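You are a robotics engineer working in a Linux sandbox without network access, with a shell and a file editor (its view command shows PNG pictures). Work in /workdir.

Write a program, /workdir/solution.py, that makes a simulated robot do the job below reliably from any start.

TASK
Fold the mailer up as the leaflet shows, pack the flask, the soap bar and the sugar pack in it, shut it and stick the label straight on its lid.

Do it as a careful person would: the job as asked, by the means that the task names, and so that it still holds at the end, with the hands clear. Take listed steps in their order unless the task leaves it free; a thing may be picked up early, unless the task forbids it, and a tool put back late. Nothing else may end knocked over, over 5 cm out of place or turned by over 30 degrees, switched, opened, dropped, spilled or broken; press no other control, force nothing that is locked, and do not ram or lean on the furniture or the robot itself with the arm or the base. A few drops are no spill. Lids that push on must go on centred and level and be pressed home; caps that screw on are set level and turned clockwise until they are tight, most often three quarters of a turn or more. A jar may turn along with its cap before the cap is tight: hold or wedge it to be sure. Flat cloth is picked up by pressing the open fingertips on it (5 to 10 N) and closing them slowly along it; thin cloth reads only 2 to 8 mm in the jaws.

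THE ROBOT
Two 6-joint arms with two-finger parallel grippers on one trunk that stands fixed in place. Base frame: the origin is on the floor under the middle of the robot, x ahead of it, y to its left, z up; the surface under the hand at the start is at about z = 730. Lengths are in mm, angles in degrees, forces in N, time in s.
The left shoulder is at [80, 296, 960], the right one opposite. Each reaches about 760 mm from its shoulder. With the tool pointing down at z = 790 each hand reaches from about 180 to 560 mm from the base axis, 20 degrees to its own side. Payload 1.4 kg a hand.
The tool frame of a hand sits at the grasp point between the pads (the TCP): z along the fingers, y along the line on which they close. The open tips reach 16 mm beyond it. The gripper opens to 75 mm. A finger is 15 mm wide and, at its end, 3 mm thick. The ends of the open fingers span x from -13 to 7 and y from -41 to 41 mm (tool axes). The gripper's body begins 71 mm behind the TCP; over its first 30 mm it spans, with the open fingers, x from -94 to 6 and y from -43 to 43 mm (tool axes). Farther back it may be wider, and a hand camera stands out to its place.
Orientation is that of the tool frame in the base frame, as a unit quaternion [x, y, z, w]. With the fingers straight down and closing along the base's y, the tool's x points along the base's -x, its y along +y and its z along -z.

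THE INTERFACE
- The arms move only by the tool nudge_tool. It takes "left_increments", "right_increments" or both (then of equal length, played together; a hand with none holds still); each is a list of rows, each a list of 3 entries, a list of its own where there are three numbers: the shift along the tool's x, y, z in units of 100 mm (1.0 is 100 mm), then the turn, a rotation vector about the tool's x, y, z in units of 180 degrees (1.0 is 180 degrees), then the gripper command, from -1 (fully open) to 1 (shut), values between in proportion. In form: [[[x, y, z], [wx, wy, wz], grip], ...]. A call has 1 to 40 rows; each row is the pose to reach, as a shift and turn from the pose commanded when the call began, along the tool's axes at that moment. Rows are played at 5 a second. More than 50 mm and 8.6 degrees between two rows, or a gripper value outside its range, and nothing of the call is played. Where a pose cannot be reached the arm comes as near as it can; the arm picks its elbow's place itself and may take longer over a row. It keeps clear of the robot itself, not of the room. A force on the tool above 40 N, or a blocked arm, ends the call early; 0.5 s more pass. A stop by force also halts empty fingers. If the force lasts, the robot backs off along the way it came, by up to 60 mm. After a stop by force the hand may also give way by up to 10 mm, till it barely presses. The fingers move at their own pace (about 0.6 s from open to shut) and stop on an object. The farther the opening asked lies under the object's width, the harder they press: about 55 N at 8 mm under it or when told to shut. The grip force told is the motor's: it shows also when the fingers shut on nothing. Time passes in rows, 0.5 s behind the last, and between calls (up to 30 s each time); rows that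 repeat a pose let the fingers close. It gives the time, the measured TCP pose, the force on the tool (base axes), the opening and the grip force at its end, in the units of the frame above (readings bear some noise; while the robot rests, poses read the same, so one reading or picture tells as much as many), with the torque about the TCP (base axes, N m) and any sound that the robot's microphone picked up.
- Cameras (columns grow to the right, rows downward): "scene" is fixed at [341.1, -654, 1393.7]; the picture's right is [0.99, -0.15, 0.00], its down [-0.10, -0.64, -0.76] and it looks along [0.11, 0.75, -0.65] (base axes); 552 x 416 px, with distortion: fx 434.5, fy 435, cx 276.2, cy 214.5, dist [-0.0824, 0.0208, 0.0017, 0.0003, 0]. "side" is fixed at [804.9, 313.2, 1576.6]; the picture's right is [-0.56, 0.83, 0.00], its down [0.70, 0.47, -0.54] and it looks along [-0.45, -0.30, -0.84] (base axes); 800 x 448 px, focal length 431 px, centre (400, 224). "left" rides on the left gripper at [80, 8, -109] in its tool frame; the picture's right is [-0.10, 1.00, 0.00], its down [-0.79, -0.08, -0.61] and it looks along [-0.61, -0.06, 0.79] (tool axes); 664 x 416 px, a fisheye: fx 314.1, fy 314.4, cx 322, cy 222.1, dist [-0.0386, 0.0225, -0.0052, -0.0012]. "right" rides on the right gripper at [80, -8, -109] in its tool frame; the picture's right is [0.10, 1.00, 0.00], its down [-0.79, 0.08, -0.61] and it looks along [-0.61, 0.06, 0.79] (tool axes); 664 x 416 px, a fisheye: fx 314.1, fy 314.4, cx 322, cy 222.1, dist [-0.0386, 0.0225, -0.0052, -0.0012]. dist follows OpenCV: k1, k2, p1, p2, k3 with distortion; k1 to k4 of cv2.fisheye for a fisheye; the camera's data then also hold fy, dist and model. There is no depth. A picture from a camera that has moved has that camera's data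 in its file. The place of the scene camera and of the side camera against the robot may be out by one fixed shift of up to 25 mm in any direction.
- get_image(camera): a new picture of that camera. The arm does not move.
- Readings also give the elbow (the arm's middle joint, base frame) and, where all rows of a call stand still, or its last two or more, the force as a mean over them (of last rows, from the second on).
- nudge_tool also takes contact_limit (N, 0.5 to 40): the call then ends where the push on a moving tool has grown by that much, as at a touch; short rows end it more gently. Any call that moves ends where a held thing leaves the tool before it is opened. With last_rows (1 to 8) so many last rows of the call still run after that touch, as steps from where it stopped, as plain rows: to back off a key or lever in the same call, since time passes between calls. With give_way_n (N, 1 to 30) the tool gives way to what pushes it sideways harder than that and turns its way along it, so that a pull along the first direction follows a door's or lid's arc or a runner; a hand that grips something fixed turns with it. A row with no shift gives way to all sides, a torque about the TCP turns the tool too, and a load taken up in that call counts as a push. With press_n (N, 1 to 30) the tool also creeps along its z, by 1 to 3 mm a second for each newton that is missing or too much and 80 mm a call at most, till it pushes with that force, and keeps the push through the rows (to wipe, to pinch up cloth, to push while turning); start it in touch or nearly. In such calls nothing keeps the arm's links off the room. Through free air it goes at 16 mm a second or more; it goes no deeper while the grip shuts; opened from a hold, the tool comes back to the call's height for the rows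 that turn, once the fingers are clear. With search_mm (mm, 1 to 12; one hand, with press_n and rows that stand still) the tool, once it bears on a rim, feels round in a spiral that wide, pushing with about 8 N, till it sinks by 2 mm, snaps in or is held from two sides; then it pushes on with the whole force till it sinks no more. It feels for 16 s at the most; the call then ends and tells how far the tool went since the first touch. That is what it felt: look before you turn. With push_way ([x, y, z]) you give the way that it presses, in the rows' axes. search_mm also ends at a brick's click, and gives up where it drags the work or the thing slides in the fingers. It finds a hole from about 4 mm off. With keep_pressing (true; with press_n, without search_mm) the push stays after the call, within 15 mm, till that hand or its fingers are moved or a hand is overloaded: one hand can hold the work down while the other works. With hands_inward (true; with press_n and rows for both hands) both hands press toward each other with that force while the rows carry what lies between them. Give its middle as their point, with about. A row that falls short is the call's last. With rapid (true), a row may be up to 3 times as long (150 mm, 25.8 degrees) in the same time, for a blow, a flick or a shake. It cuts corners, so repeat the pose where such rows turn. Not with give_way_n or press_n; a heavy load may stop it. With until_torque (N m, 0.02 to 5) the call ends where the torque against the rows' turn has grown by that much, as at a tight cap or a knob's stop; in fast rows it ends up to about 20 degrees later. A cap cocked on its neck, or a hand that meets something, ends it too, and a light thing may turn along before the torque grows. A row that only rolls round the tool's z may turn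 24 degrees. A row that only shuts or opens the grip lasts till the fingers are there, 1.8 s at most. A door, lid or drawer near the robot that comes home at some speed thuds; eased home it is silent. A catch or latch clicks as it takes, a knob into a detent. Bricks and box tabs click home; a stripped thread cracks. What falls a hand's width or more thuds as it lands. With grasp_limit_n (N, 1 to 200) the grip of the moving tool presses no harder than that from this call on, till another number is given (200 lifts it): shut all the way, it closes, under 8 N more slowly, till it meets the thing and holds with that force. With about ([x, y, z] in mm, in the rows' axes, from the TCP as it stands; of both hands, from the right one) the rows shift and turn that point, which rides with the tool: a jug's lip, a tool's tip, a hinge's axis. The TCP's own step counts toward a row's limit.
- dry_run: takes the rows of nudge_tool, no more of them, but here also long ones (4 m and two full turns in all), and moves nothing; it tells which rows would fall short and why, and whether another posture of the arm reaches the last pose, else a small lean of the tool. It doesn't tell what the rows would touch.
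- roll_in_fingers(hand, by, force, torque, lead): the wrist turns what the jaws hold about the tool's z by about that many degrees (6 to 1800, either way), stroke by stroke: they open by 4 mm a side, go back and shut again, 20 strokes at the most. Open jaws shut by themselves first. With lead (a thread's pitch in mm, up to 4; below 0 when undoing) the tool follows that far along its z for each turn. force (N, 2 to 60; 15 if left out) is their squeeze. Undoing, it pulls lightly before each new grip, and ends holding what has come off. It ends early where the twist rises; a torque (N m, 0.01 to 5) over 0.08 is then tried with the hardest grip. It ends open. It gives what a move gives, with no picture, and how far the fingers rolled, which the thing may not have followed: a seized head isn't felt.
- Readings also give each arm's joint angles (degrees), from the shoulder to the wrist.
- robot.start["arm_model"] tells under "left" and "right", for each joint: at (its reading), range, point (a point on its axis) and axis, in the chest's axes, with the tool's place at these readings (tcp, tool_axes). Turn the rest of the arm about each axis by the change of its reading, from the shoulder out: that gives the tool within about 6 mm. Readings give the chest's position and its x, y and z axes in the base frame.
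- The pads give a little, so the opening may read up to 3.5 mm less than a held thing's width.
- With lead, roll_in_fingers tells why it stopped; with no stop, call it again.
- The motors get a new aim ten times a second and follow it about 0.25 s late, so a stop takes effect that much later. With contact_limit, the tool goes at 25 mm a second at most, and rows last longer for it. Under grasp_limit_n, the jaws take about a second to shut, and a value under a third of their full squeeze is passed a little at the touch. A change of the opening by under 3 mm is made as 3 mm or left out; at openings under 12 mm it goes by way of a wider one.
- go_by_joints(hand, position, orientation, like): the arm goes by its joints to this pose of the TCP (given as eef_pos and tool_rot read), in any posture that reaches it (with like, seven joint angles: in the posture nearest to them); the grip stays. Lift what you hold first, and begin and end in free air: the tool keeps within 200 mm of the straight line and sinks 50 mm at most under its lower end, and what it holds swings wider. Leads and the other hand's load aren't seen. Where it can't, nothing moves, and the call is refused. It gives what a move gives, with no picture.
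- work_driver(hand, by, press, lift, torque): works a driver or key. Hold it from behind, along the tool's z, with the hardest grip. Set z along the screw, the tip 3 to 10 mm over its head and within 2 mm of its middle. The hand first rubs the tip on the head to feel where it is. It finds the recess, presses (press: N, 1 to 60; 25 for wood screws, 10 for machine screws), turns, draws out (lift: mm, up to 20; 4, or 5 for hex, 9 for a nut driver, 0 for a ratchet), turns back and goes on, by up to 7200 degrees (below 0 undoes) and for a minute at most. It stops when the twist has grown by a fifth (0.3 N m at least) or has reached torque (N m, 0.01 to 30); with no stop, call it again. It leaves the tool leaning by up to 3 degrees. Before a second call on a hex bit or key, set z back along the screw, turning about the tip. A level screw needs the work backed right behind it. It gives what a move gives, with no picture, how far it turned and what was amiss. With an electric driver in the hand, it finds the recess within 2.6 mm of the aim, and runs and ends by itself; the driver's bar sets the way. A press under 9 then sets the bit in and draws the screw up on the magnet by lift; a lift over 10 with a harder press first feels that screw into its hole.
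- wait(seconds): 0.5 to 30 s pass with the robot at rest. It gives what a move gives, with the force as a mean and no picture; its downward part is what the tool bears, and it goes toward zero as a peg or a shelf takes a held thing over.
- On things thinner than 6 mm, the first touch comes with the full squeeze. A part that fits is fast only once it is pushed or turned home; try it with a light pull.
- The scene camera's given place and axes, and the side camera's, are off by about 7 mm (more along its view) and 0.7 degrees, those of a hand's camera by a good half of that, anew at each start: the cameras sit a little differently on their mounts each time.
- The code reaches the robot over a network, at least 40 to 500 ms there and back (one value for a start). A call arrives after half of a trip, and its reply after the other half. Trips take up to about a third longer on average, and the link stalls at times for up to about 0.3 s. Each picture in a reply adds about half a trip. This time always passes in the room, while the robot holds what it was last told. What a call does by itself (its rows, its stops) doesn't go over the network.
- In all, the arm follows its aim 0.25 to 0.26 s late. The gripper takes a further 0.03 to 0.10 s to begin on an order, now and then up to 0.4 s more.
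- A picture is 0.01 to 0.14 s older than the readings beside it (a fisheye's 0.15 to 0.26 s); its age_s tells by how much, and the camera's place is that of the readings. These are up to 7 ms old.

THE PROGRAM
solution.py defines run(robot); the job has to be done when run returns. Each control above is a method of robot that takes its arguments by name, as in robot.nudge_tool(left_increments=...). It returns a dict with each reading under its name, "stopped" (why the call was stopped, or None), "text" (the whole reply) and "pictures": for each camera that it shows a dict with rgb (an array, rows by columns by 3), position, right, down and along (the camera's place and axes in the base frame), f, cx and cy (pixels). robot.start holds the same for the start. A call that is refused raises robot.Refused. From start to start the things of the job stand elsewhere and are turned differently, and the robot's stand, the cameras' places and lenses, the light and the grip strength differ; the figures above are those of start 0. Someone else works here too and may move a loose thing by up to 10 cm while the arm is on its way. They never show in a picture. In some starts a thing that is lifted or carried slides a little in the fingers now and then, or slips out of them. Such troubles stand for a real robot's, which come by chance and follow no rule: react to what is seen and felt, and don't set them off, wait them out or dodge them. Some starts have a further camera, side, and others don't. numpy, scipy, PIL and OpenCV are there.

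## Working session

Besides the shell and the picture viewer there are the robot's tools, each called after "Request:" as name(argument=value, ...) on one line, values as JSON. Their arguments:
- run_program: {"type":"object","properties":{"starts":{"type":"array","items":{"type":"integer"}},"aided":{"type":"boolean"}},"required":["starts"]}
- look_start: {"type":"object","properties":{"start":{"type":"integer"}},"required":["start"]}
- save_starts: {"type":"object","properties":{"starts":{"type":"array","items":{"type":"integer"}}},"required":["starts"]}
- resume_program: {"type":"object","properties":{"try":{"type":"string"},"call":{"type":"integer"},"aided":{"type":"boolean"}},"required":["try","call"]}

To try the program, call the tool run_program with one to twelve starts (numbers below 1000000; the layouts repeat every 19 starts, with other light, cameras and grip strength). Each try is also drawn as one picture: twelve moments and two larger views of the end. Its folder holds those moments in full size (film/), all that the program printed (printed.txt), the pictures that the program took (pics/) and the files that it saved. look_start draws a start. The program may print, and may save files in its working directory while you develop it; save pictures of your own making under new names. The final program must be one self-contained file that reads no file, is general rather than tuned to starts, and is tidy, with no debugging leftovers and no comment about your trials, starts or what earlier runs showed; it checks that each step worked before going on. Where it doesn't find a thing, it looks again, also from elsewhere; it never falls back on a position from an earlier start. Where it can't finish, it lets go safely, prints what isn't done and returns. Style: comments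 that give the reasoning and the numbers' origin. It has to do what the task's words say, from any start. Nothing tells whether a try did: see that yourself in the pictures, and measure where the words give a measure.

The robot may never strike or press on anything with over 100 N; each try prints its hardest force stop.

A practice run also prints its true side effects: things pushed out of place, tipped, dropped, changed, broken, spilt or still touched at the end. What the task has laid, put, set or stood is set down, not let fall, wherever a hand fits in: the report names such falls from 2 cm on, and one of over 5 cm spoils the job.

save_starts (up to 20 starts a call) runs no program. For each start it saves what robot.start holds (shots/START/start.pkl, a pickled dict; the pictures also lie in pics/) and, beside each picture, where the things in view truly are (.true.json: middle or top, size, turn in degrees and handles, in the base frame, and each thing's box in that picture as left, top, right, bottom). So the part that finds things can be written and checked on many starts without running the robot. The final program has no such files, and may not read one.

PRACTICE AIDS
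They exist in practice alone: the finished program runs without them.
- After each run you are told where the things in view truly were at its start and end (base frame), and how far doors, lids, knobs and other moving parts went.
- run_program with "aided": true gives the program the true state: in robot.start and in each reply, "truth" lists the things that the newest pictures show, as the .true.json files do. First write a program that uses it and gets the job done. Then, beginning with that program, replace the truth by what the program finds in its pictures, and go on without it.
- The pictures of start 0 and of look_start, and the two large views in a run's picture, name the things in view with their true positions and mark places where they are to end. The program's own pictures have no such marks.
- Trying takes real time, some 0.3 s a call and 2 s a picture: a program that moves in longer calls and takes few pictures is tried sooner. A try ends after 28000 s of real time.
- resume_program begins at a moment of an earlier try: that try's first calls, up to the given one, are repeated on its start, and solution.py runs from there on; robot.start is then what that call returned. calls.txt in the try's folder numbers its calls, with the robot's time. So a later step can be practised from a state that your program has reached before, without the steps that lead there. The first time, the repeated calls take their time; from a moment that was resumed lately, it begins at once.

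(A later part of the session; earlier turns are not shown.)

```bash
cd /workdir; mkdir -p old; cp -r src old/src_ctx3; python3 - <<'E'
s=open('src/arm.py').read()
i=s.index("    def jacobian("); j=s.index("    def take_reading(")
s=s[:i]+'''    def give(self, q, force, point):
        """How far the command has to lie beyond q (degrees) for this point of the tool to exert this force."""
        T, p, a = self.chain(q)
        return np.degrees(np.cross(a, apply(T, point) - p) @ force / 1000 / STIFFNESS)

    def inverse(self, T):
        """Joint angles of the faultless arm for pose T, in closed form: a turning base, three
        parallel joints, and two wrist joints whose axes cross."""
        T0, p, a = self.straight
        wrist = np.array([p[4, 0], p[4, 1], p[5, 2]])
        w = apply(T, apply(inv(T0), wrist)) - p[0]
        bearing = np.degrees(np.arctan2(w[1], w[0]))
        R = rot('z', -bearing) @ T[:3, :3] @ T0[:3, :3].T
        dip, swing = np.arctan2(-R[2, 0], R[0, 0]), np.arcsin(np.clip(R[1, 0], -1, 1))
        roll = np.arctan2(-R[1, 2], R[1, 1])
        # In the arm's plane, as complex numbers: forwards is real, upwards imaginary.
        upper, fore, last = [complex(d[0], d[2]) for d in (p[2] - p[1], p[3] - p[2], wrist - p[3])]
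        to = complex(np.hypot(w[0], w[1]) - (p[1, 0] - p[0, 0]), w[2] - (p[1, 2] - p[0, 2])) - last * np.exp(-1j * dip)
        cosine = (abs(to) ** 2 - abs(upper) ** 2 - abs(fore) ** 2) / (2 * abs(upper * fore))
        bend = np.arccos(np.clip(cosine, -1, 1)) - 3 * max(cosine - 1, 0)
        elbow = bend - np.angle(upper / fore)
        shoulder = np.angle((upper + fore * np.exp(-1j * elbow)) / to)
        q = np.degrees([np.radians(bearing) * a[0, 2], shoulder, elbow, dip - shoulder - elbow, swing * a[4, 2], roll * a[5, 0]])
        return wrap(q) + STRAIGHT

    def solve(self, T, rounds=3):
        """Motor angles that truly give pose T; they may lie beyond the joints' ranges."""
        wanted = self.inverse(T)
        q = wanted - self.errors[:6]
        for _ in range(rounds if self.leeway(q) > -10 else 0):
            q = q + wrap(wanted - self.inverse(self.true_pose(q, 0)))
        return q

    def leeway(self, q):
        """Degrees to the nearest joint limit, less the friction lead; the elbow is straight at 14."""
        return min((q - self.range[:, 0]).min() - 2, (self.range[:, 1] - q).min() - 2, q[2] - 24)

'''+s[j:]
s=s.replace("ARM_SPREAD = np","STRAIGHT = np.array([0, 0, 90, 0, 90, 0.0])               # upper arm upright, the rest pointing ahead\nARM_SPREAD = np")
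s=s.replace("        self.squeeze = 0.0\n","        self.squeeze = 0.0\n        self.push = np.zeros(6)             # the part of the command that only makes force\n        self.straight = self.chain(STRAIGHT)\n")
open('src/arm.py','w').write(s)
E
cat > src/shape.py <<'E'


# ---------------------------------------------------------------- the room that an arm takes

def lattice(corners, step):
    """Points all over the skin of the solid whose eight corners are given, as a 2 x 2 x 2 array."""
    corners = np.reshape(corners, (2, 2, 2, 3)).astype(float)
    counts = [int(np.linalg.norm(np.diff(corners, axis=k), axis=-1).max() / step) + 2 for k in range(3)]
    u, v, w = [np.c_[1 - t, t] for t in (np.linspace(0, 1, n) for n in counts)]
    points = np.einsum('ai,bj,ck,ijkd->abcd', u, v, w, corners)
    skin = np.ones(counts, bool)
    skin[1:-1, 1:-1, 1:-1] = False
    return points[skin]


def slab(a, b, step):
    """The solid between two rectangles, each given as z, x from, x to, y from, y to."""
    return lattice([[x, y, z] for z, x0, x1, y0, y1 in (a, b) for x in (x0, x1) for y in (y0, y1)], step)


def finger(step):
    """One finger with its pad at y = 0 (tool axes); measured in the hands' pictures of each other."""
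    sections = ((16, -6, 6, 0, 2.5), (-2, -20, 6, 0, 5.5), (-36, -55, 7, 0, 19), (-55, -90, 7, 0, 27))
    return np.vstack([slab(a, b, step * k) for a, b, k in zip(sections, sections[1:], (1, 1.6, 2.2))])


def both(points, opening):
    return np.vstack([(points + [0, opening / 2, 0]) * [1, side, 1] for side in (-1, 1)])


FINGER, ROUGH_FINGER = finger(2.5), finger(9)
PALM = slab((-60, -94, 6, -40, 40), (-85, -94, 6, -43, 43), 18)
PLATFORM = 168, 900         # the robot keeps its arms ahead of or above these, for its own stand
GUARD = 35                  # and it keeps them this far apart


def rod(a, b, radius):
    n = int(np.linalg.norm(np.subtract(a, b)) / max(radius * 0.7, 8)) + 2
    return np.linspace([*a, radius], [*b, radius], n)


def balls(arm, q, opening):
    """The arm as balls (x, y, z, radius), fingers first, where its motors read it to be."""
    tool, p, axes = arm.chain(q)
    eye = arm.lens[:3, 3]
    hand = np.vstack([np.pad(np.vstack([both(ROUGH_FINGER, opening), PALM]), ((0, 0), (0, 1))),
                      rod([-44, 0, -100], [-44, 0, -170], 30), rod([-20, 0, -125], eye + [0, 0, -14], 6),
                      rod(eye + [5, 0, -7], eye + [8, 0, -11], 16)])
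    hand[:, :3] = apply(tool, hand[:, :3])
    wrist = apply(tool, [-44, 0, -166])
    along = unit(p[3] - p[2])
    knuckle = p[2] + 55 * along + 50 * np.cross(along, axes[2])       # the forearm is cranked upwards
    return np.vstack([hand, rod(wrist, p[4] + unit(p[4] - wrist) * 8, 42), rod(p[4], p[3], 34),
                      rod(p[3], knuckle, 38), rod(knuckle, p[2], 42)])


def placed(arm, q, opening, T=None):
    """The arm's balls where the motors read them, and where they truly are."""
    read = balls(arm, q, opening)
    T = arm.true_pose(q, 0) if T is None else T
    return read, np.c_[apply(T @ inv(arm.read_pose(q)), read[:, :3]), read[:, 3]]


def distance(a, b):
    """The least gap between two sets of balls."""
    return (cdist(a[:, :3], b[:, :3]) - a[:, 3:] - b[:, 3]).min()


class Block:
    """Something that stands on the table: its pose (middle of its underside) and size."""

    def __init__(self, T, size):
        self.T, self.size = T, np.array(size, float)

    def distance(self, points):
        beyond = np.abs(apply(inv(self.T), points) - [0, 0, self.size[2] / 2]) - self.size / 2
        return np.linalg.norm(np.maximum(beyond, 0), axis=-1) + np.minimum(beyond.max(-1), 0)


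def make_grids(step=9):
    grids = {}
    for k, (name, panel) in enumerate(PANELS.items()):
        low, high = panel.outline.min(0), panel.outline.max(0)
        grid = np.mgrid[low[0] + 2:high[0]:step, low[1] + 2:high[1]:step].reshape(2, -1).T
        grid = np.vstack([grid[inside(panel.outline, grid)], EDGE_AT[EDGE_PANEL == k]])
        grids[name] = np.c_[grid, np.full(len(grid), CARD / 2)]
    return grids


GRIDS = make_grids()


def card_points(M, angles, names=PANELS):
    poses = panel_poses(M, angles)
    return np.vstack([apply(poses[name], GRIDS[name]) for name in names])
E
cat > src/bot.py <<'E'


# ---------------------------------------------------------------- moving

class Stopped(Failure):
    """The robot ended a move early."""


def other(hand):
    return HANDS[hand == 'left']


class Bot:
    """Moves the hands along true poses, making up for the arms' errors, softness and friction."""

    def __init__(self, robot):
        self.robot = robot
        self.arms = {hand: Arm(robot.start, hand) for hand in HANDS}
        self.tracker = Tracker(self.arms)
        self.things = {}            # name: Block
        self.read(robot.start)

    def read(self, reply):
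        self.reply = reply
        for arm in self.arms.values():
            arm.take_reading(reply)

    def anchor(self, hand, T):
        """Go to a pose by the joints: after this the robot's command is known exactly."""
        arm = self.arms[hand]
        q = arm.solve(T)
        told = arm.read_pose(q)
        self.robot.go_by_joints(hand=hand, position=told[:3, 3].tolist(),
                                orientation=Rotation.from_matrix(told[:3, :3]).as_quat().tolist())
        arm.told = arm.goal = q
        self.read(self.robot.wait(seconds=0.5))

    def picture(self, name, data=None):
        picture = Picture(data or self.robot.get_image(camera=name)['pictures'][name])
        if name in HANDS:
            picture.q, picture.way = self.arms[name].q, self.arms[name].way
        picture.T = self.tracker.camera(name, picture)[0]
        return picture

    def send(self, hand, commands, openings, **options):
        """Play rows of commanded joint angles, split where they pass the robot's 50 mm and 8.6 degrees."""
        arm = self.arms[hand]
        table = np.c_[[arm.told, *commands], [arm.opening, *openings]]
        poses = [arm.read_pose(row[:6]) for row in table]
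        parts = [int(np.divide(gap(A, B), (45, 7.5)).max()) + 1 for A, B in zip(poses, poses[1:])]
        at = np.concatenate([i + np.arange(1, n + 1) / n for i, n in enumerate(parts)])
        table = np.array([np.interp(at, np.arange(len(table)), column) for column in table.T]).T
        for first in range(0, len(table), 40):
            back, rows = inv(arm.read_pose(arm.told)), []
            for row in table[first:first + 40]:
                arm.told, arm.opening = row[:6], float(row[6])
                step = untwist(back @ arm.read_pose(arm.told))
                rows.append([(step[:3] / 100).tolist(), (step[3:] / 180).tolist(), 1 - arm.opening / 37.5])
            self.read(self.robot.nudge_tool(**{hand + '_increments': rows}, **options))
            if self.reply['stopped'] or 'out of reach' in self.reply['text']:
                arm.told = arm.goal = arm.q         # the robot now holds the pose that it has got to
                arm.push = np.zeros(6)
                raise Stopped(f'the {hand} hand was stopped: {self.reply["stopped"]}')

    def follow(self, hand, joints, openings, push=None, point=TIP, hold=2, **options):
        """Run through these joint angles, each command ahead by the joint's friction lag. The joints are
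        springs, so a push (N, at this point of the tool) is made by commanding them further still."""
        arm = self.arms[hand]
        commands, reached = [], arm.q
        for k, q in enumerate(joints):
            way = np.clip((q - reached) / 0.15, -1, 1)
            reached = np.where(np.abs(way) == 1, q, reached)
            share = min((k + 1) / min(len(joints), 4), 1)
            wanted = np.zeros(6) if push is None else arm.give(q, np.asarray(push, float), point)
            command = q + way * np.where(way > 0, arm.lag[1], arm.lag[0]) + (1 - share) * arm.push + share * wanted
            commands.append(np.clip(command, arm.range[:, 0] + 0.5, arm.range[:, 1] - 0.5))
        arm.goal, arm.push = joints[-1], wanted
        self.send(hand, commands + commands[-1:] * hold, list(openings) + list(openings[-1:]) * hold, **options)

    def go(self, hand, *path, opening=None, speed=20, **options):
        """Lead the hand through these poses in straight lines; speed is in mm per row (5 rows a second).
        The opening is one value, set at once, or a list with a value for each pose."""
        arm = self.arms[hand]
        path = [arm.true_pose(arm.goal, 0), *path]
        opening = arm.opening if opening is None else opening
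        stops = [opening] * len(path) if np.isscalar(opening) else [arm.opening, *opening]
        joints, openings = [], []
        for A, B, a, b in zip(path, path[1:], stops, stops[1:]):
            length, angle = gap(A, B)
            count = int(max(length / speed, abs(b - a) / speed, angle / min(5, speed / 2))) + 1
            if len(path) == 2 and (arm.push.any() or options.get('push') is not None):
                count = max(count, 4)
            for t in np.arange(1, count + 1) / count:
                joints.append(arm.solve(between(A, B, t)))
                openings.append(a + t * (b - a))
        worst = min(joints, key=arm.leeway)
        if arm.leeway(worst) < -2:
            raise Failure(f'the {hand} hand cannot reach that far (joints {worst.round()})')
        self.follow(hand, joints, openings, **options)

    def creep(self, hand, T, back):
        """Come to a pose in two equal legs from `back` away; the first shows how far each joint trails here."""
        arm = self.arms[hand]
        self.go(hand, pose(back) @ T, hold=0)
        before = arm.goal
        self.go(hand, pose(np.divide(back, 2)) @ T, speed=6)
        for j in np.flatnonzero(np.abs(arm.goal - before) > 0.4):
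            forward = arm.goal[j] > before[j]
            arm.lag[int(forward), j] = np.clip((arm.told[j] - arm.q[j]) * (1 if forward else -1), 0.2, 2)
        self.go(hand, T, speed=6)

    # ------------------------------------------------------------ keeping clear

    def posture(self, hand, T=None, opening=None):
        """An arm's balls as it stands, or as it would stand with its hand at T."""
        arm = self.arms[hand]
        if T is not None:
            return placed(arm, arm.solve(T, 0), opening, T)
        return balls(arm, arm.told, arm.opening), placed(arm, arm.goal, arm.opening)[1]

    def spare(self, body, beside=None, card=None, touching=False, but=()):
        """The room (mm) that an arm has beyond what it needs: from the robot's stand, the table, the things
        on it, the other arm (beside) and the card (a k-d tree). Touching lets the fingers off the last and the table."""
        read, true = body
        free = true[2 * len(ROUGH_FINGER):] if touching else true
        room = [np.maximum(read[:, 0] - PLATFORM[0], read[:, 2] - PLATFORM[1]) - read[:, 3], free[:, 2] - free[:, 3] - TABLE - 8]
        room += [thing.distance(true[:, :3]) - true[:, 3] - 8 for name, thing in self.things.items() if name not in but]
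        if beside is not None:
            room += [distance(read, beside[0]) - GUARD, distance(true, beside[1]) - 15]
        if card is not None:
            room.append(card.query(free[:, :3], distance_upper_bound=120)[0] - free[:, 3] - (4 if touching else 12))
        return min(np.min(r) for r in room)

    def card(self, angles=None, M=None):
        return cKDTree(card_points(self.tracker.M if M is None else M, {**self.tracker.angles, **(angles or {})}))

    def travel(self, hand, T, opening=None, but=(), speed=30):
        """Go to T through free air, by the joints, round whatever is in the way."""
        arm = self.arms[hand]
        opening = arm.opening if opening is None else opening
        start, end = arm.goal, arm.solve(T)
        if arm.leeway(end) < -2:
            raise Failure(f'the {hand} hand cannot reach that far (joints {end.round()})')
        beside, card, wide = self.posture(other(hand)), self.card(), max(opening, arm.opening)

        def spare(q):
            return self.spare(placed(arm, q, wide), beside, card, but=but)

        def steps(a, b, size):
            return np.linspace(a, b, int(np.abs((b - a) * (8, 8, 7, 5, 4, 2.5)).max() / size) + 2)[1:]

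        def raised(q, by):
            return arm.solve(pose([0, 0, by]) @ arm.true_pose(q, 0))

        def routes():
            yield []
            for by in (40, 90, 150):
                yield from ([raised(start, by)], [raised(end, by)], [raised(start, by), raised(end, by)])
            chance = np.random.default_rng(0)
            for k in range(400):
                ways = [raised(q, chance.uniform(0, 120)) + chance.normal(0, 5 + k / 20, 6) for q in (start, end)]
                yield ways if k % 2 else [sum(ways) / 2]

        needed = min(0, spare(start), spare(end)) - 2
        for ways in routes():
            stops = [start, *ways, end]
            if all(arm.leeway(q) > 0 for q in ways) and all(
                    spare(q) > needed for a, b in zip(stops, stops[1:]) for q in steps(a, b, 15)):
                joints = np.vstack([steps(a, b, speed) for a, b in zip(stops, stops[1:])])
                return self.follow(hand, list(joints), [opening] * len(joints))
        raise Failure(f'the {hand} hand finds no free way')

    def park(self, hand):
        self.travel(hand, pose([310, 380 if hand == 'left' else -380, 970], DOWN))
E
sed -i 's/^from scipy.spatial.distance import cdist/from scipy.spatial import cKDTree\nfrom scipy.spatial.distance import cdist/' src/base.py
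python3 - <<'E'
import sys,time; sys.path.insert(0,'/workdir/tools')
from lib import *
s=pickle.load(open(f'shots/12/start.pkl','rb')); rng=np.random.default_rng(0)
for h in HANDS:
    A=Arm(s,h); e=[];e2=[]
    for i in range(300):
        q=rng.uniform([-60,-20,26,-85,8,-115],[90,90,140,85,172,115]); A.errors=A.errors*0
        if A.read_pose(q)[0,3]<150: continue
        e.append(np.abs(A.inverse(A.read_pose(q))-q).max())
        A.errors=rng.normal(size=len(ARM_SPREAD))*ARM_SPREAD; T=A.true_pose(q,0); e2.append(gap(A.true_pose(A.solve(T),0),T)[0])
    print(np.percentile(e,[50,90,99]),np.percentile(e2,[50,90,97,99]))
t=time.time()
for i in range(100): A.solve(T)
print(time.time()-t); t=time.time()
for i in range(100): B=placed(A,q,50)
print(time.time()-t,len(B[0])); t=time.time()
for i in range(100): distance(B[0],B[1])
print(time.time()-t)
E
```

```text
[0.01 0.03 0.06] [ 0.    0.1   2.91 13.13]
[0.01 0.03 0.06] [ 0.    0.17  6.63 19.41]
0.12120223045349121
0.08774471282958984 496
0.2146308422088623
```

```bash
cd /workdir; cat > src/fold.py <<'E'


# ---------------------------------------------------------------- folding

UP = np.array([0, 0, 1.0])
SIDES = {'left': -1, 'right': 1}        # the sign of the mailer's X


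def cos(deg):
    return np.cos(np.radians(deg))


def sin(deg):
    return np.sin(np.radians(deg))


def upright(bearing, pitch=0.0, lean=0.0):
    """A hand's orientation in the mailer's frame. Its camera side points to this bearing (0 is X) and is
    lowered by pitch; lean then tips the whole hand about that bearing, to the right as seen along it."""
    return rot('z', bearing) @ rot('x', lean) @ rot('y', pitch) @ np.diag([1.0, -1.0, -1.0])


def sprung(peak):
    """The angle at which a crease comes to rest after it has been folded this far (measured on this card)."""
    return max(0.58 * (peak - 11), 0)


class Folder(Bot):
    """The steps that fold the blank."""

    def at(self, p, R, point=TIP):
        """The hand's pose with this point of the tool at p; p and R are in the mailer's frame."""
        return self.tracker.M @ pose(p, R) @ pose(-np.asarray(point, float))

    def against(self, name, angles, spot, R):
        """The pose in which the shut fingers just touch a panel's outer face, their tips at this spot of it."""
        P = panel_poses(self.tracker.M, {**self.tracker.angles, **angles})[name]
        T = pose(apply(P, [*spot, 0]), self.tracker.M[:3, :3] @ R) @ pose(-TIP)
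        points = apply(inv(P) @ T, both(FINGER, 0))
        return pose(-points[inside(PANELS[name].outline, points), 2].max() * P[:3, 2]) @ T

    def rate(self, hand, keys, beside=None, cards=None):
        """How well a hand fits these poses and openings: 1 with room to spare, below 0 not at all."""
        arm, worst = self.arms[hand], 1.0
        for T, _ in keys:
            worst = min(worst, (arm.leeway(arm.solve(T, 0)) - 1.5) / 10)
        if worst > -0.5:
            for (T, opening), card in zip(keys, cards or [None] * len(keys)):
                worst = min(worst, self.spare(self.posture(hand, T, opening), beside, card, touching=True) / 15)
        return worst

    def choose(self, options, rating, what):
        """The first of the options that is about as good as the best."""
        scores = []
        for option in options:
            scores.append(rating(*option))
            if scores[-1] > 0.8:
                break
        if max(scores) < -0.25:
            raise Failure(f'no hand can get at {what}')
        return options[int(np.argmax(scores))]

    # ------------------------------------------------------------ one hand folds a panel that lies on the table

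    def prise_pose(self, name, along, way, pitch, behind, tilt, opening, height=2):
        """The inner fingertip on the parent panel, `behind` the crease, with the hand tilted about it."""
        panel = PANELS[name]
        R = upright(np.degrees(np.arctan2(*way * panel.axis[1::-1])), pitch, way * tilt)
        tip = [5 if pitch else 0, -np.sign(R[:, 1] @ panel.out) * opening / 2, 16]
        return self.at(panel.at * [1, 1, 0] - behind * panel.out + along * panel.axis + height * UP, R, tip), tip

    def prise_plan(self, name, peak, tilt):
        """Where the inner finger stands, and the steps of one pass: tilt, jaw opening there, opening asked."""
        panel, rest = PANELS[name], max(self.tracker.angles[name], 0)
        length = ((panel.outline - panel.at[:2]) @ panel.out[:2]).max()
        # The jaws open 75 mm; 5 mm are left beside the edge. The panel stops where its edge meets the inner pad.
        behind = max(min(70 - length * cos(rest), length * cos(180 - peak + tilt) / cos(tilt) + 3), 7)
        peak = min(peak, 180 + tilt - np.degrees(np.arccos(behind * cos(tilt) / length)))
        shut = (CARD + behind * sin(peak)) / sin(180 - peak + tilt)
        edge, high = behind + length * cos(rest), length * sin(rest)
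        # Under about 36 degrees to the jaws' line the edge sticks to the pad and is lifted by the tilt alone;
        # beyond that it slides up the pad as the jaws close.
        if rest > 36:
            steps = [(0, min(edge, behind + 14), 0), (tilt, shut, 0)]
        else:
            rise = min(high + behind * sin(tilt), length)
            slant = np.degrees(np.arcsin(rise / length))
            steps = [(0 if rest > 8 else -3, edge, 18), (tilt, behind * cos(tilt) + length * cos(slant) - 2, 14)]
            if slant > 38 and peak > tilt + slant:
                steps.append((tilt, shut, 0))
            else:
                peak = tilt + slant
        return behind, steps, peak

    def prise_options(self, name):
        middle = (PANELS[name].outline @ PANELS[name].axis[:2]).mean()
        alongs = {'front': (55, -55, 85, -85, 28, -28), 'left inner': (0, 12, -12), 'right inner': (0, 12, -12)}
        return [(hand, along, way, pitch, tilt) for tilt, pitch in ((45, 30), (38, 30), (38, 15), (30, 30), (30, 15), (30, 0))
                for along in alongs.get(name, [np.sign(middle) * 86]) for hand in HANDS for way in (1, -1)]

    def rate_prise(self, name, peak, hand, along, way, pitch, tilt):
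        behind, steps, _ = self.prise_plan(name, peak, tilt)
        keys = [(self.prise_pose(name, along, way, pitch, behind, a, w, z)[0], w)
                for a, w, z in ((0, 75, 2), (*steps[-1][:2], 2), (0, 75, 75))]
        return self.rate(hand, keys) - (45 - tilt) / 100

    def prise(self, name, peak):
        """One pass: press the parent panel with one fingertip and bring the panel up with the other finger."""
        hand, along, way, pitch, tilt = self.choose(
            self.prise_options(name), lambda *option: self.rate_prise(name, peak, *option), f'the {name} panel')
        behind, steps, peak = self.prise_plan(name, peak, tilt)

        def place(*state):
            return self.prise_pose(name, along, way, pitch, behind, *state)

        self.park(other(hand))
        self.travel(hand, place(0, 75, 80)[0], 75)
        self.look(hand)
        T, tip = place(steps[0][0], 75)
        self.creep(hand, T, 36 * UP)
        press = -12 * UP
        self.go(hand, T, push=press, point=tip)
        for k, (angle, width, squeeze) in enumerate(steps):
            T, tip = place(angle, width)
            self.go(hand, T, opening=[width - squeeze], push=press, point=tip, grasp_limit_n=14,
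                    speed=10 if squeeze and k else 5, hold=1 if squeeze and k else 5)
        T, tip = place(tilt / 2, 75)
        self.go(hand, place(tilt, max(width, 50))[0], T, opening=[max(width, 50), 75], push=press / 2, point=tip, speed=8, hold=0)
        self.go(hand, place(10, 75, 10)[0], place(0, 75, 80)[0])
        self.look(hand, moved=8, changed={name: sprung(peak)})

    def fold_flat(self, name, least, peak):
        """Fold a panel, pass by pass, till it stays at the least angle or more."""
        for _ in range(9):
            if self.tracker.angles[name] >= least:
                return
            self.prise(name, peak)
        raise Failure(f'the {name} panel does not stay up')

    # ------------------------------------------------------------ one hand holds the blank down, the other folds

    def hold_options(self, hand):
        s = SIDES[hand]
        return [((s * x, y), upright(bearing, pitch, s * lean)) for x, y in ((45, 0), (70, 0), (20, 0), (45, -20), (70, 20))
                for bearing, pitch, lean in ((-90 + s * 90, 30, 0), (-90 + s * 45, 30, 0), (-90 + s * 45, 20, -20), (-90, 20, -30))]

    def hold_pose(self, spot, R, height=2):
        """The lower of the two fingertips on this spot of the floor."""
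        tips = np.array([[5, -15, 16], [5, 15, 16]])
        tip = tips[np.argmin(tips @ R[2])]
        return self.at([*spot, height], R, tip), tip

    def with_holder(self, holder, rating, options, what):
        """Choose a hold and a way to work that leave each other room. Returns the hold and the option."""
        arm, card, bodies = self.arms[holder], self.card(), {}
        holds = self.hold_options(holder)
        for k, hold in enumerate(holds):
            T, tip = self.hold_pose(*hold)
            score = self.rate(holder, [(T, 30), (pose(70 * UP) @ T, 30)], cards=[card, card])
            if score > -0.25:
                q = arm.solve(T, 0)
                bodies[k] = score, (balls(arm, q + arm.give(q, -13 * UP, tip), 30), placed(arm, q, 30, T)[1])
        k, option = self.choose([(k, option) for option in options for k in bodies],
                                lambda k, option: min(bodies[k][0], rating(bodies[k][1], *option)), what)
        return holds[k], option

    def hold(self, hand, spot, R):
        self.travel(hand, self.hold_pose(spot, R, 80)[0], 30)
        T, tip = self.hold_pose(spot, R)
        self.go(hand, pose(12 * UP) @ T, hold=0)
        self.go(hand, T, speed=5)
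        self.go(hand, T, push=-13 * UP, point=tip)

    def lift_off(self, hand, by=80):
        T = self.arms[hand].true_pose(self.arms[hand].goal, 0)
        self.go(hand, T, hold=0)
        self.go(hand, pose(by * UP) @ T)

    def fold_front_ear(self, side):
        """The wall stands; the shut fingers sweep its ear round to 155 degrees, from where it springs back to 84."""
        name, s = side + ' front ear', SIDES[side]

        def path(bearing, pitch):
            R = upright(-90 + s * bearing, pitch)
            return [self.against(name, {name: angle}, (s * 138, -100), R) for angle in (-25, 0, 25, 50, 75, 100, 120, 140, 155)]

        def rating(beside, *option):
            poses = path(*option)
            return self.rate(side, [(T, 0) for T in poses[::2] + [pose(45 * UP) @ poses[0]]], beside)

        hold, option = self.with_holder(other(side), rating, [(b, p) for p in (0, 15) for b in (45, 20, 70, 0, -30)], f'the {name}')
        self.park(side)
        self.hold(other(side), *hold)
        self.travel(side, pose(45 * UP) @ path(*option)[0], 0)
        self.look(side, moved=3)
        poses = path(*option)
        self.go(side, poses[0], hold=0)
        self.go(side, *poses[1:], speed=8, hold=4)
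        self.go(side, *poses[-2:2:-1], pose(50 * UP) @ poses[2], speed=12)
        self.look(side, moved=3, changed={name: sprung(155)})
        self.park(side)
        self.lift_off(other(side))

    def raise_back(self):
        """The right hand takes the standing right back ear and swings the back wall up by it. It keeps the ear
        pressed on the floor, and so holds the wall upright and the blank in place."""
        name = 'right back ear'

        def path(first, last):
            poses = []
            for angle in np.linspace(0, 92, 7):
                P = panel_poses(np.eye(4), {name: 90, 'back': angle})[name]
                poses.append(self.at(apply(P, [138, 84, CARD / 2]), upright(-90, first + (last - first) * angle / 92), [0, 0, 8]))
            return poses

        def rating(beside, *option):
            poses = path(*option)
            return self.rate('right', [(T, 20) for T in (poses[0], poses[3], poses[-1])], beside,
                             [None, None, self.card({'back': 90})])

        hold, option = self.with_holder('left', rating, [(a, b) for b in (35, 38, 32) for a in (0, 15, 28)], 'the back wall')
        self.park('right')
        self.hold('left', *hold)
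        self.travel('right', pose(60 * UP) @ path(*option)[0], 50)
        self.look('right', moved=3)
        poses = path(*option)
        self.creep('right', poses[0], 40 * UP)
        self.go('right', poses[0], opening=[0], grasp_limit_n=10, speed=8, hold=4)
        self.go('right', *poses[1:], speed=6)
        self.go('right', poses[-1], push=-8 * UP, grasp_limit_n=45, hold=4)
        self.lift_off('left')
        self.look('left', moved=3, changed={'back': 91, name: 90})

    # ------------------------------------------------------------ rolling a side

    # The two fingertips' way, as distance from the box's middle and height: the leading one lifts the side
    # and then folds the inner wall over and down, the other keeps the outer wall upright. The last number
    # is the hand's angle over the table while the jaws are shut.
    ROLL = (((250, 30), None), ((244, 4), None), ((231, 2), None), ((222, 12), None), ((205, 25), None), ((175, 45), None),
            ((140, 70), (160, 42)), ((105, 85), (135, 42)), ((76, 88), (108, 40)), ((62, 68), (106, 32)),
            ((70, 42), (106, 30)), ((86, 31), (106, 29)), ((95, 28), (105, 28)))

    def roll_path(self, side, slope, pitch, Y):
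        s, poses, openings = SIDES[side], [], []
        for lead, trail in self.ROLL:
            across = np.subtract(trail or lead, lead)
            angle = np.degrees(np.arctan2(across[0], -across[1])) if trail else slope
            middle = lead + across / 2
            poses.append(self.at([s * middle[0], Y, middle[1]], upright(-90, pitch if trail else pitch / 2, -s * (90 - angle))))
            openings.append(float(np.linalg.norm(across)))
        return poses, openings

    def roll(self, side):
        def rating(*option):
            keys = list(zip(*self.roll_path(side, *option)))
            return self.rate(side, [keys[k] for k in (1, 5, 8, 10, 12)], self.posture(other(side)), [None] * 3 + [self.card()] * 2)

        option = self.choose([(slope, pitch, Y) for slope in (38, 48, 58) for pitch, Y in ((30, -5), (20, -20), (35, 5))],
                             rating, f'the {side} side')
        self.travel(side, pose(30 * UP) @ self.roll_path(side, *option)[0][0], 0)
        self.look(side, moved=3)
        poses, openings = self.roll_path(side, *option)
        self.creep(side, poses[1], 30 * UP)
        for T, opening in zip(poses[2:], openings[2:]):
            self.go(side, T, opening=[opening], speed=6, grasp_limit_n=30)
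E
echo "base cam model arm shape track bot fold" > src/ORDER
python3 - <<'E'
s=open('/workdir/src/bot.py').read()
s=s.replace('''    def send(self, hand''','''    def look(self, name, moved=0, changed=None):
        """Take a picture and bring the mailer's state up to date. It may have moved by about so many mm,
        and these creases are now expected at these angles."""
        picture = self.picture(name)
        self.tracker.loosen(moved, changed or {})
        return self.tracker.observe(name, picture)

    def send(self, hand''')
s=s.replace('''        self.travel(hand, pose([310, 380 if hand == 'left' else -380, 970], DOWN))''','''        T = pose([310, 380 if hand == 'left' else -380, 970], DOWN)
        if gap(T, self.arms[hand].true_pose())[0] > 30:
            self.travel(hand, T)''')
open('/workdir/src/bot.py','w').write(s)
s=open('/workdir/src/track.py').read()
s=s.replace('''    def camera(self, name, picture):''','''    def loosen(self, moved, changed):
        mailer = self.block['mailer']
        self.P[mailer[[0, 1, 5]], mailer[[0, 1, 5]]] += np.array([moved, moved, moved / 2]) ** 2
        for crease, angle in changed.items():
            self.expect(mailer[6 + CREASES.index(crease)], angle, 8)

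    def camera(self, name, picture):''')
open('/workdir/src/track.py','w').write(s)
E
cat > exp/common.py <<'E'

TRUE = {'mailer front wall': 'front', 'mailer back wall': 'back', 'mailer lid': 'lid', 'mailer tuck flap': 'tuck'}
for _s in HANDS: TRUE.update({f'mailer {_s} {a}': f'{_s} {c}' for a, c in (('inner wall', 'inner'), ('outer wall', 'outer'), ('wall top', 'top'), ('front ear', 'front ear'), ('back ear', 'back ear'), ('lid wing', 'wing'))})
MOCK = globals().get('MOCK', False)
def now(d): return {TRUE[k]: v['now'] for k, v in d.truth.items() if k in TRUE}
def where(b, h, point=TIP): return apply(inv(b.tracker.M) @ b.arms[h].true_pose(), point).round(1)
def tips(b, h): w = b.arms[h].width / 2; return f"{where(b, h, [0, -w, 16])}{where(b, h, [0, w, 16])} f{b.arms[h].squeeze}"
def aided_look(b, name, moved=0, changed=None):
    d = b.robot; tr = b.tracker; p = b.picture(name); tr.loosen(moved, changed or {})
    d.log[-1][3].update(P=tr.P.copy(), x0=tr.x.copy(), changed=changed, true=now(d), fresh=list(d.fresh))
    if not MOCK:
        for k, v in now(d).items(): tr.expect(tr.block['mailer'][6 + CREASES.index(k)], v, 0.3)
    n = tr.observe(name, p)
    if changed or d.verbose: d.say('look', name, n, getattr(p, 'fit', [0, 0])[1], tr.x[tr.block['mailer'][[0, 1, 5]]].round(1), {k: round(v) for k, v in (changed or {}).items()}, d.angles())
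    return n
def aid():
    Bot.look = aided_look
    choose, go = Folder.choose, Bot.go
    def chosen(b, options, rating, what):
        o = choose(b, options, rating, what); b.robot.say(what, o, round(rating(*o), 2)); return o
    def went(b, h, *a, **k):
        go(b, h, *a, **k); d = b.robot
        if d.verbose: d.say(h[0], tips(b, h), d.angles())
    Folder.choose, Bot.go = chosen, went
def upgrade(b):
    """an old saved state in the new classes"""
    b.__class__ = Folder; b.things = getattr(b, 'things', {})
    for a in b.arms.values(): a.push = np.zeros(6); a.straight = a.chain(STRAIGHT)
    return b
E
sed -i 's/s.bot = None; s.strict = True/s.bot = None; s.strict = True; s.verbose = False/' src/dev.py
cat > tools/mock.py <<'E'
"""kinematic dry run of solution.py: prints reach failures and clearance violations"""
import os,sys,pickle,glob,time,json,numpy as np
os.makedirs('/tmp/mock',exist_ok=True); os.chdir('/tmp/mock')
g={'__name__':'sol','MOCK':True}; exec(compile(open('/workdir/solution.py').read(),'solution.py','exec'),g)
n=sys.argv[1] if len(sys.argv)>1 else 12
st=pickle.load(open(f'/workdir/shots/{n}/start.pkl','rb'))
st['truth']=[t for f in glob.glob(f'/workdir/shots/{n}/pics/*.true.json') for t in json.load(open(f))['things']]
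class R:
    start=st; Refused=Exception
    def reply(s):
        r={k:v for k,v in st.items() if k not in('pictures','arm_model','truth')}; r['text']=''
        for h,a in s.d.bot.arms.items():
            r[h+'_joint angles']=np.insert(a.goal,2,0); r[h+'_grip_width']=a.opening
        return r
    def nudge_tool(s,**k): return s.reply()
    def wait(s,**k): return s.reply()
    def go_by_joints(s,**k): return s.reply()
    def get_image(s,camera): return dict(text='',stopped=None,pictures={camera:st['pictures'][camera]})
g['Tracker'].observe=lambda s,n,p,*a,**k:(setattr(p,'fit',(999,999,0,np.zeros(6))),999)[1]
follow=g['Bot'].follow
def line():
    import inspect
    return [f'{f.function}:{f.lineno}' for f in inspect.stack() if f.filename=='solution.py' and f.function not in('go','went','creep')][:2]
def checked(s,hand,joints,openings,**k):
    a=s.arms[hand]; lag=a.lag.copy(); follow(s,hand,joints,openings,**k); o=s.posture(g['other'](hand)); worst={}
    for i in list(range(0,len(joints),2))+[-1]:
        read=g['balls'](a,joints[i]+a.push,openings[i]); true=g['placed'](a,joints[i],openings[i])[1]; x=true[2*len(g['ROUGH_FINGER']):]
        v={'arms':g['distance'](true,o[1])-15,'guard':g['distance'](read,o[0])-35,'plat':np.min(np.maximum(read[:,0]-168,read[:,2]-900)-read[:,3]),'table':np.min(x[:,2]-x[:,3])-738,'joint':a.leeway(joints[i])}
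        for kk,x in v.items(): worst[kk]=min(worst.get(kk,1e9),x)
    bad={kk:round(x) for kk,x in worst.items() if x<-0.5}
    if bad: d.say('BAD',hand,line(),bad)
g['Bot'].follow=checked
r=R(); d=g['Dev'](r); r.d=d; t=time.time()
try: g['experiment'](d); msg=f"mock ok, calls {d.n-g['N0']}, {time.time()-t:.0f} s"
except Exception:
    import traceback; msg='\n'.join([l[:170] for l in traceback.format_exc().split('\n') if '~' not in l and '^' not in l][-8:])
d.txt.flush(); print(*[l[:170] for l in open('log.txt').read().split('\n') if l and 'look' not in l and 'MARK' not in l and '] l [' not in l and '] r [' not in l],msg,sep='\n')
E
cat > exp/f1.py <<'E'
def experiment(d):
    aid(); b = upgrade(d.restore())
    b.look('left', 5); b.look('right', 5)
    b.fold_flat('left back ear', 72, 155); b.fold_flat('right back ear', 72, 155); d.mark('ears')
    b.fold_flat('left inner', 9, 60); b.fold_flat('right inner', 9, 60); d.mark('sides')
    b.fold_flat('front', 85, 166); d.mark('front')
    b.fold_front_ear('left'); b.fold_front_ear('right'); d.mark('frontears')
    d.verbose = True
    b.raise_back(); d.mark('back')
    b.roll('left')
E
python3 tools/build.py f1 33 moved; python3 tools/mock.py
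```

```text
resume 033_start12 call 43
[44] ODD ['']
[45] ODD ['']
[45] the left back ear panel ('left', np.float64(86.0), -1, 30, 45) 1.0
[46] ODD ['']
[47] ODD ['']
[48] ODD ['']
[49] ODD ['']
[50] ODD ['']
[51] ODD ['']
[52] ODD ['']
[53] ODD ['']
[54] ODD ['']
[55] ODD ['']
[56] ODD ['']
[56] the left back ear panel ('left', np.float64(86.0), -1, 30, 45) 1.0
[57] ODD ['']
[58] ODD ['']
[59] ODD ['']
[60] ODD ['']
[61] ODD ['']
[62] ODD ['']
[63] ODD ['']
[64] ODD ['']
[65] ODD ['']
[66] ODD ['']
[67] ODD ['']
[68] ODD ['']
[68] the right back ear panel ('left', np.float64(-86.0), 1, 30, 45) 1.0
[69] ODD ['']
[70] ODD ['']
[71] ODD ['']
[72] ODD ['']
[73] ODD ['']
[74] ODD ['']
[75] ODD ['']
[76] ODD ['']
[77] ODD ['']
[78] ODD ['']
[79] ODD ['']
[79] the right back ear panel ('left', np.float64(-86.0), 1, 30, 45) 1.0
[80] ODD ['']
[81] ODD ['']
[82] ODD ['']
[83] ODD ['']
[84] ODD ['']
[85] ODD ['']
[86] ODD ['']
[87] ODD ['']
[88] ODD ['']
[89] ODD ['']
[90] ODD ['']
[91] ODD ['']
[91] the left inner panel ('left', 0, -1, 30, 45) 1.0
[92] ODD ['']
[93] ODD ['']
[94] ODD ['']
[95] ODD ['']
[96] ODD ['']
[97] ODD ['']
[98] ODD ['']
[99] ODD ['']
[100] ODD ['']
[101] ODD ['']
[102] ODD ['']
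[102] the right inner panel ('left', 0, 1, 30, 45) 1.0
[103] ODD ['']
[104] ODD ['']
[105] ODD ['']
[106] ODD ['']
[107] ODD ['']
[108] ODD ['']
[109] ODD ['']
[110] ODD ['']
[110] BAD left ['prise:946', 'fold_flat:958'] {'plat': -9}
[111] ODD ['']
[112] ODD ['']
[113] ODD ['']
[113] the front panel ('left', 55, 1, 30, 45) 0.91
[114] ODD ['']
[115] ODD ['']
[116] ODD ['']
[117] ODD ['']
[118] ODD ['']
[119] ODD ['']
[120] ODD ['']
[121] ODD ['']
[122] ODD ['']
[123] ODD ['']
[124] ODD ['']
[124] the front panel ('right', 55, -1, 30, 45) 1.0
[125] ODD ['']
[126] ODD ['']
[127] ODD ['']
[128] ODD ['']
[129] ODD ['']
[130] ODD ['']
[131] ODD ['']
[132] ODD ['']
[133] ODD ['']
[134] ODD ['']
[135] ODD ['']
[136] ODD ['']
[136] the front panel ('right', 55, -1, 30, 45) 1.0
[137] ODD ['']
[138] ODD ['']
[139] ODD ['']
[140] ODD ['']
[141] ODD ['']
[142] ODD ['']
[143] ODD ['']
[144] ODD ['']
[145] ODD ['']
[146] ODD ['']
[147] ODD ['']
[147] the front panel ('right', -55, -1, 30, 45) 1.0
[148] ODD ['']
[149] ODD ['']
[150] ODD ['']
[151] ODD ['']
[152] ODD ['']
[153] ODD ['']
[154] ODD ['']
[155] ODD ['']
[156] ODD ['']
[157] ODD ['']
[158] ODD ['']
[158] the left front ear (7, (45, 0)) 1.0
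[159] ODD ['']
[160] ODD ['']
[161] ODD ['']
[162] ODD ['']
[163] ODD ['']
[164] ODD ['']
[165] ODD ['']
[166] ODD ['']
[167] ODD ['']
[168] ODD ['']
[169] ODD ['']
[170] ODD ['']
[171] ODD ['']
[171] the right front ear (6, (70, 15)) 0.99
[172] ODD ['']
[173] ODD ['']
[174] ODD ['']
[175] ODD ['']
[176] ODD ['']
[177] ODD ['']
[178] ODD ['']
[179] ODD ['']
[180] ODD ['']
[181] ODD ['']
[182] ODD ['']
[183] ODD ['']
[184] ODD ['']
[185] ODD ['']
[185] the back wall (0, (0, 38)) 0.21
[186] ODD ['']
[187] ODD ['']
[188] ODD ['']
[189] ODD ['']
[190] ODD ['']
[191] ODD ['']
[192] ODD ['']
[193] ODD ['']
[194] ODD ['']
[195] ODD ['']
[196] ODD ['']
[197] ODD ['']
[198] ODD ['']
[199] ODD ['']
[199] BAD left ['lift_off:998', 'raise_back:1052'] {'guard': -14}
[200] ODD ['']
[200] the left side (48, 30, -5) 0.93
[201] ODD ['']
[202] ODD ['']
[203] ODD ['']
[204] ODD ['']
[205] ODD ['']
[206] ODD ['']
[207] ODD ['']
[208] ODD ['']
[209] ODD ['']
[210] ODD ['']
[211] ODD ['']
[212] ODD ['']
[213] ODD ['']
[214] ODD ['']
[215] ODD ['']
[216] ODD ['']
mock ok, calls 173, 24 s
```

```bash
cd /workdir && ls && wc -l src/*.py exp/common.py exp/f1.py tools/*.py
```

```text
exp
old
pics
runs
shots
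solution.py
src
start0
tools
v
  120 src/arm.py
   80 src/base.py
  183 src/bot.py
   66 src/cam.py
   60 src/dev.py
  265 src/fold.py
  112 src/model.py
   95 src/shape.py
  165 src/track.py
   29 exp/common.py
   10 exp/f1.py
   26 tools/an1.py
   10 tools/build.py
   61 tools/bundle.py
   41 tools/cal1.py
   35 tools/cal2.py
   32 tools/carve.py
   23 tools/guard.py
   15 tools/guard2.py
   25 tools/lib.py
   37 tools/mock.py
   17 tools/pics.py
    2 tools/show.py
 1509 total
```

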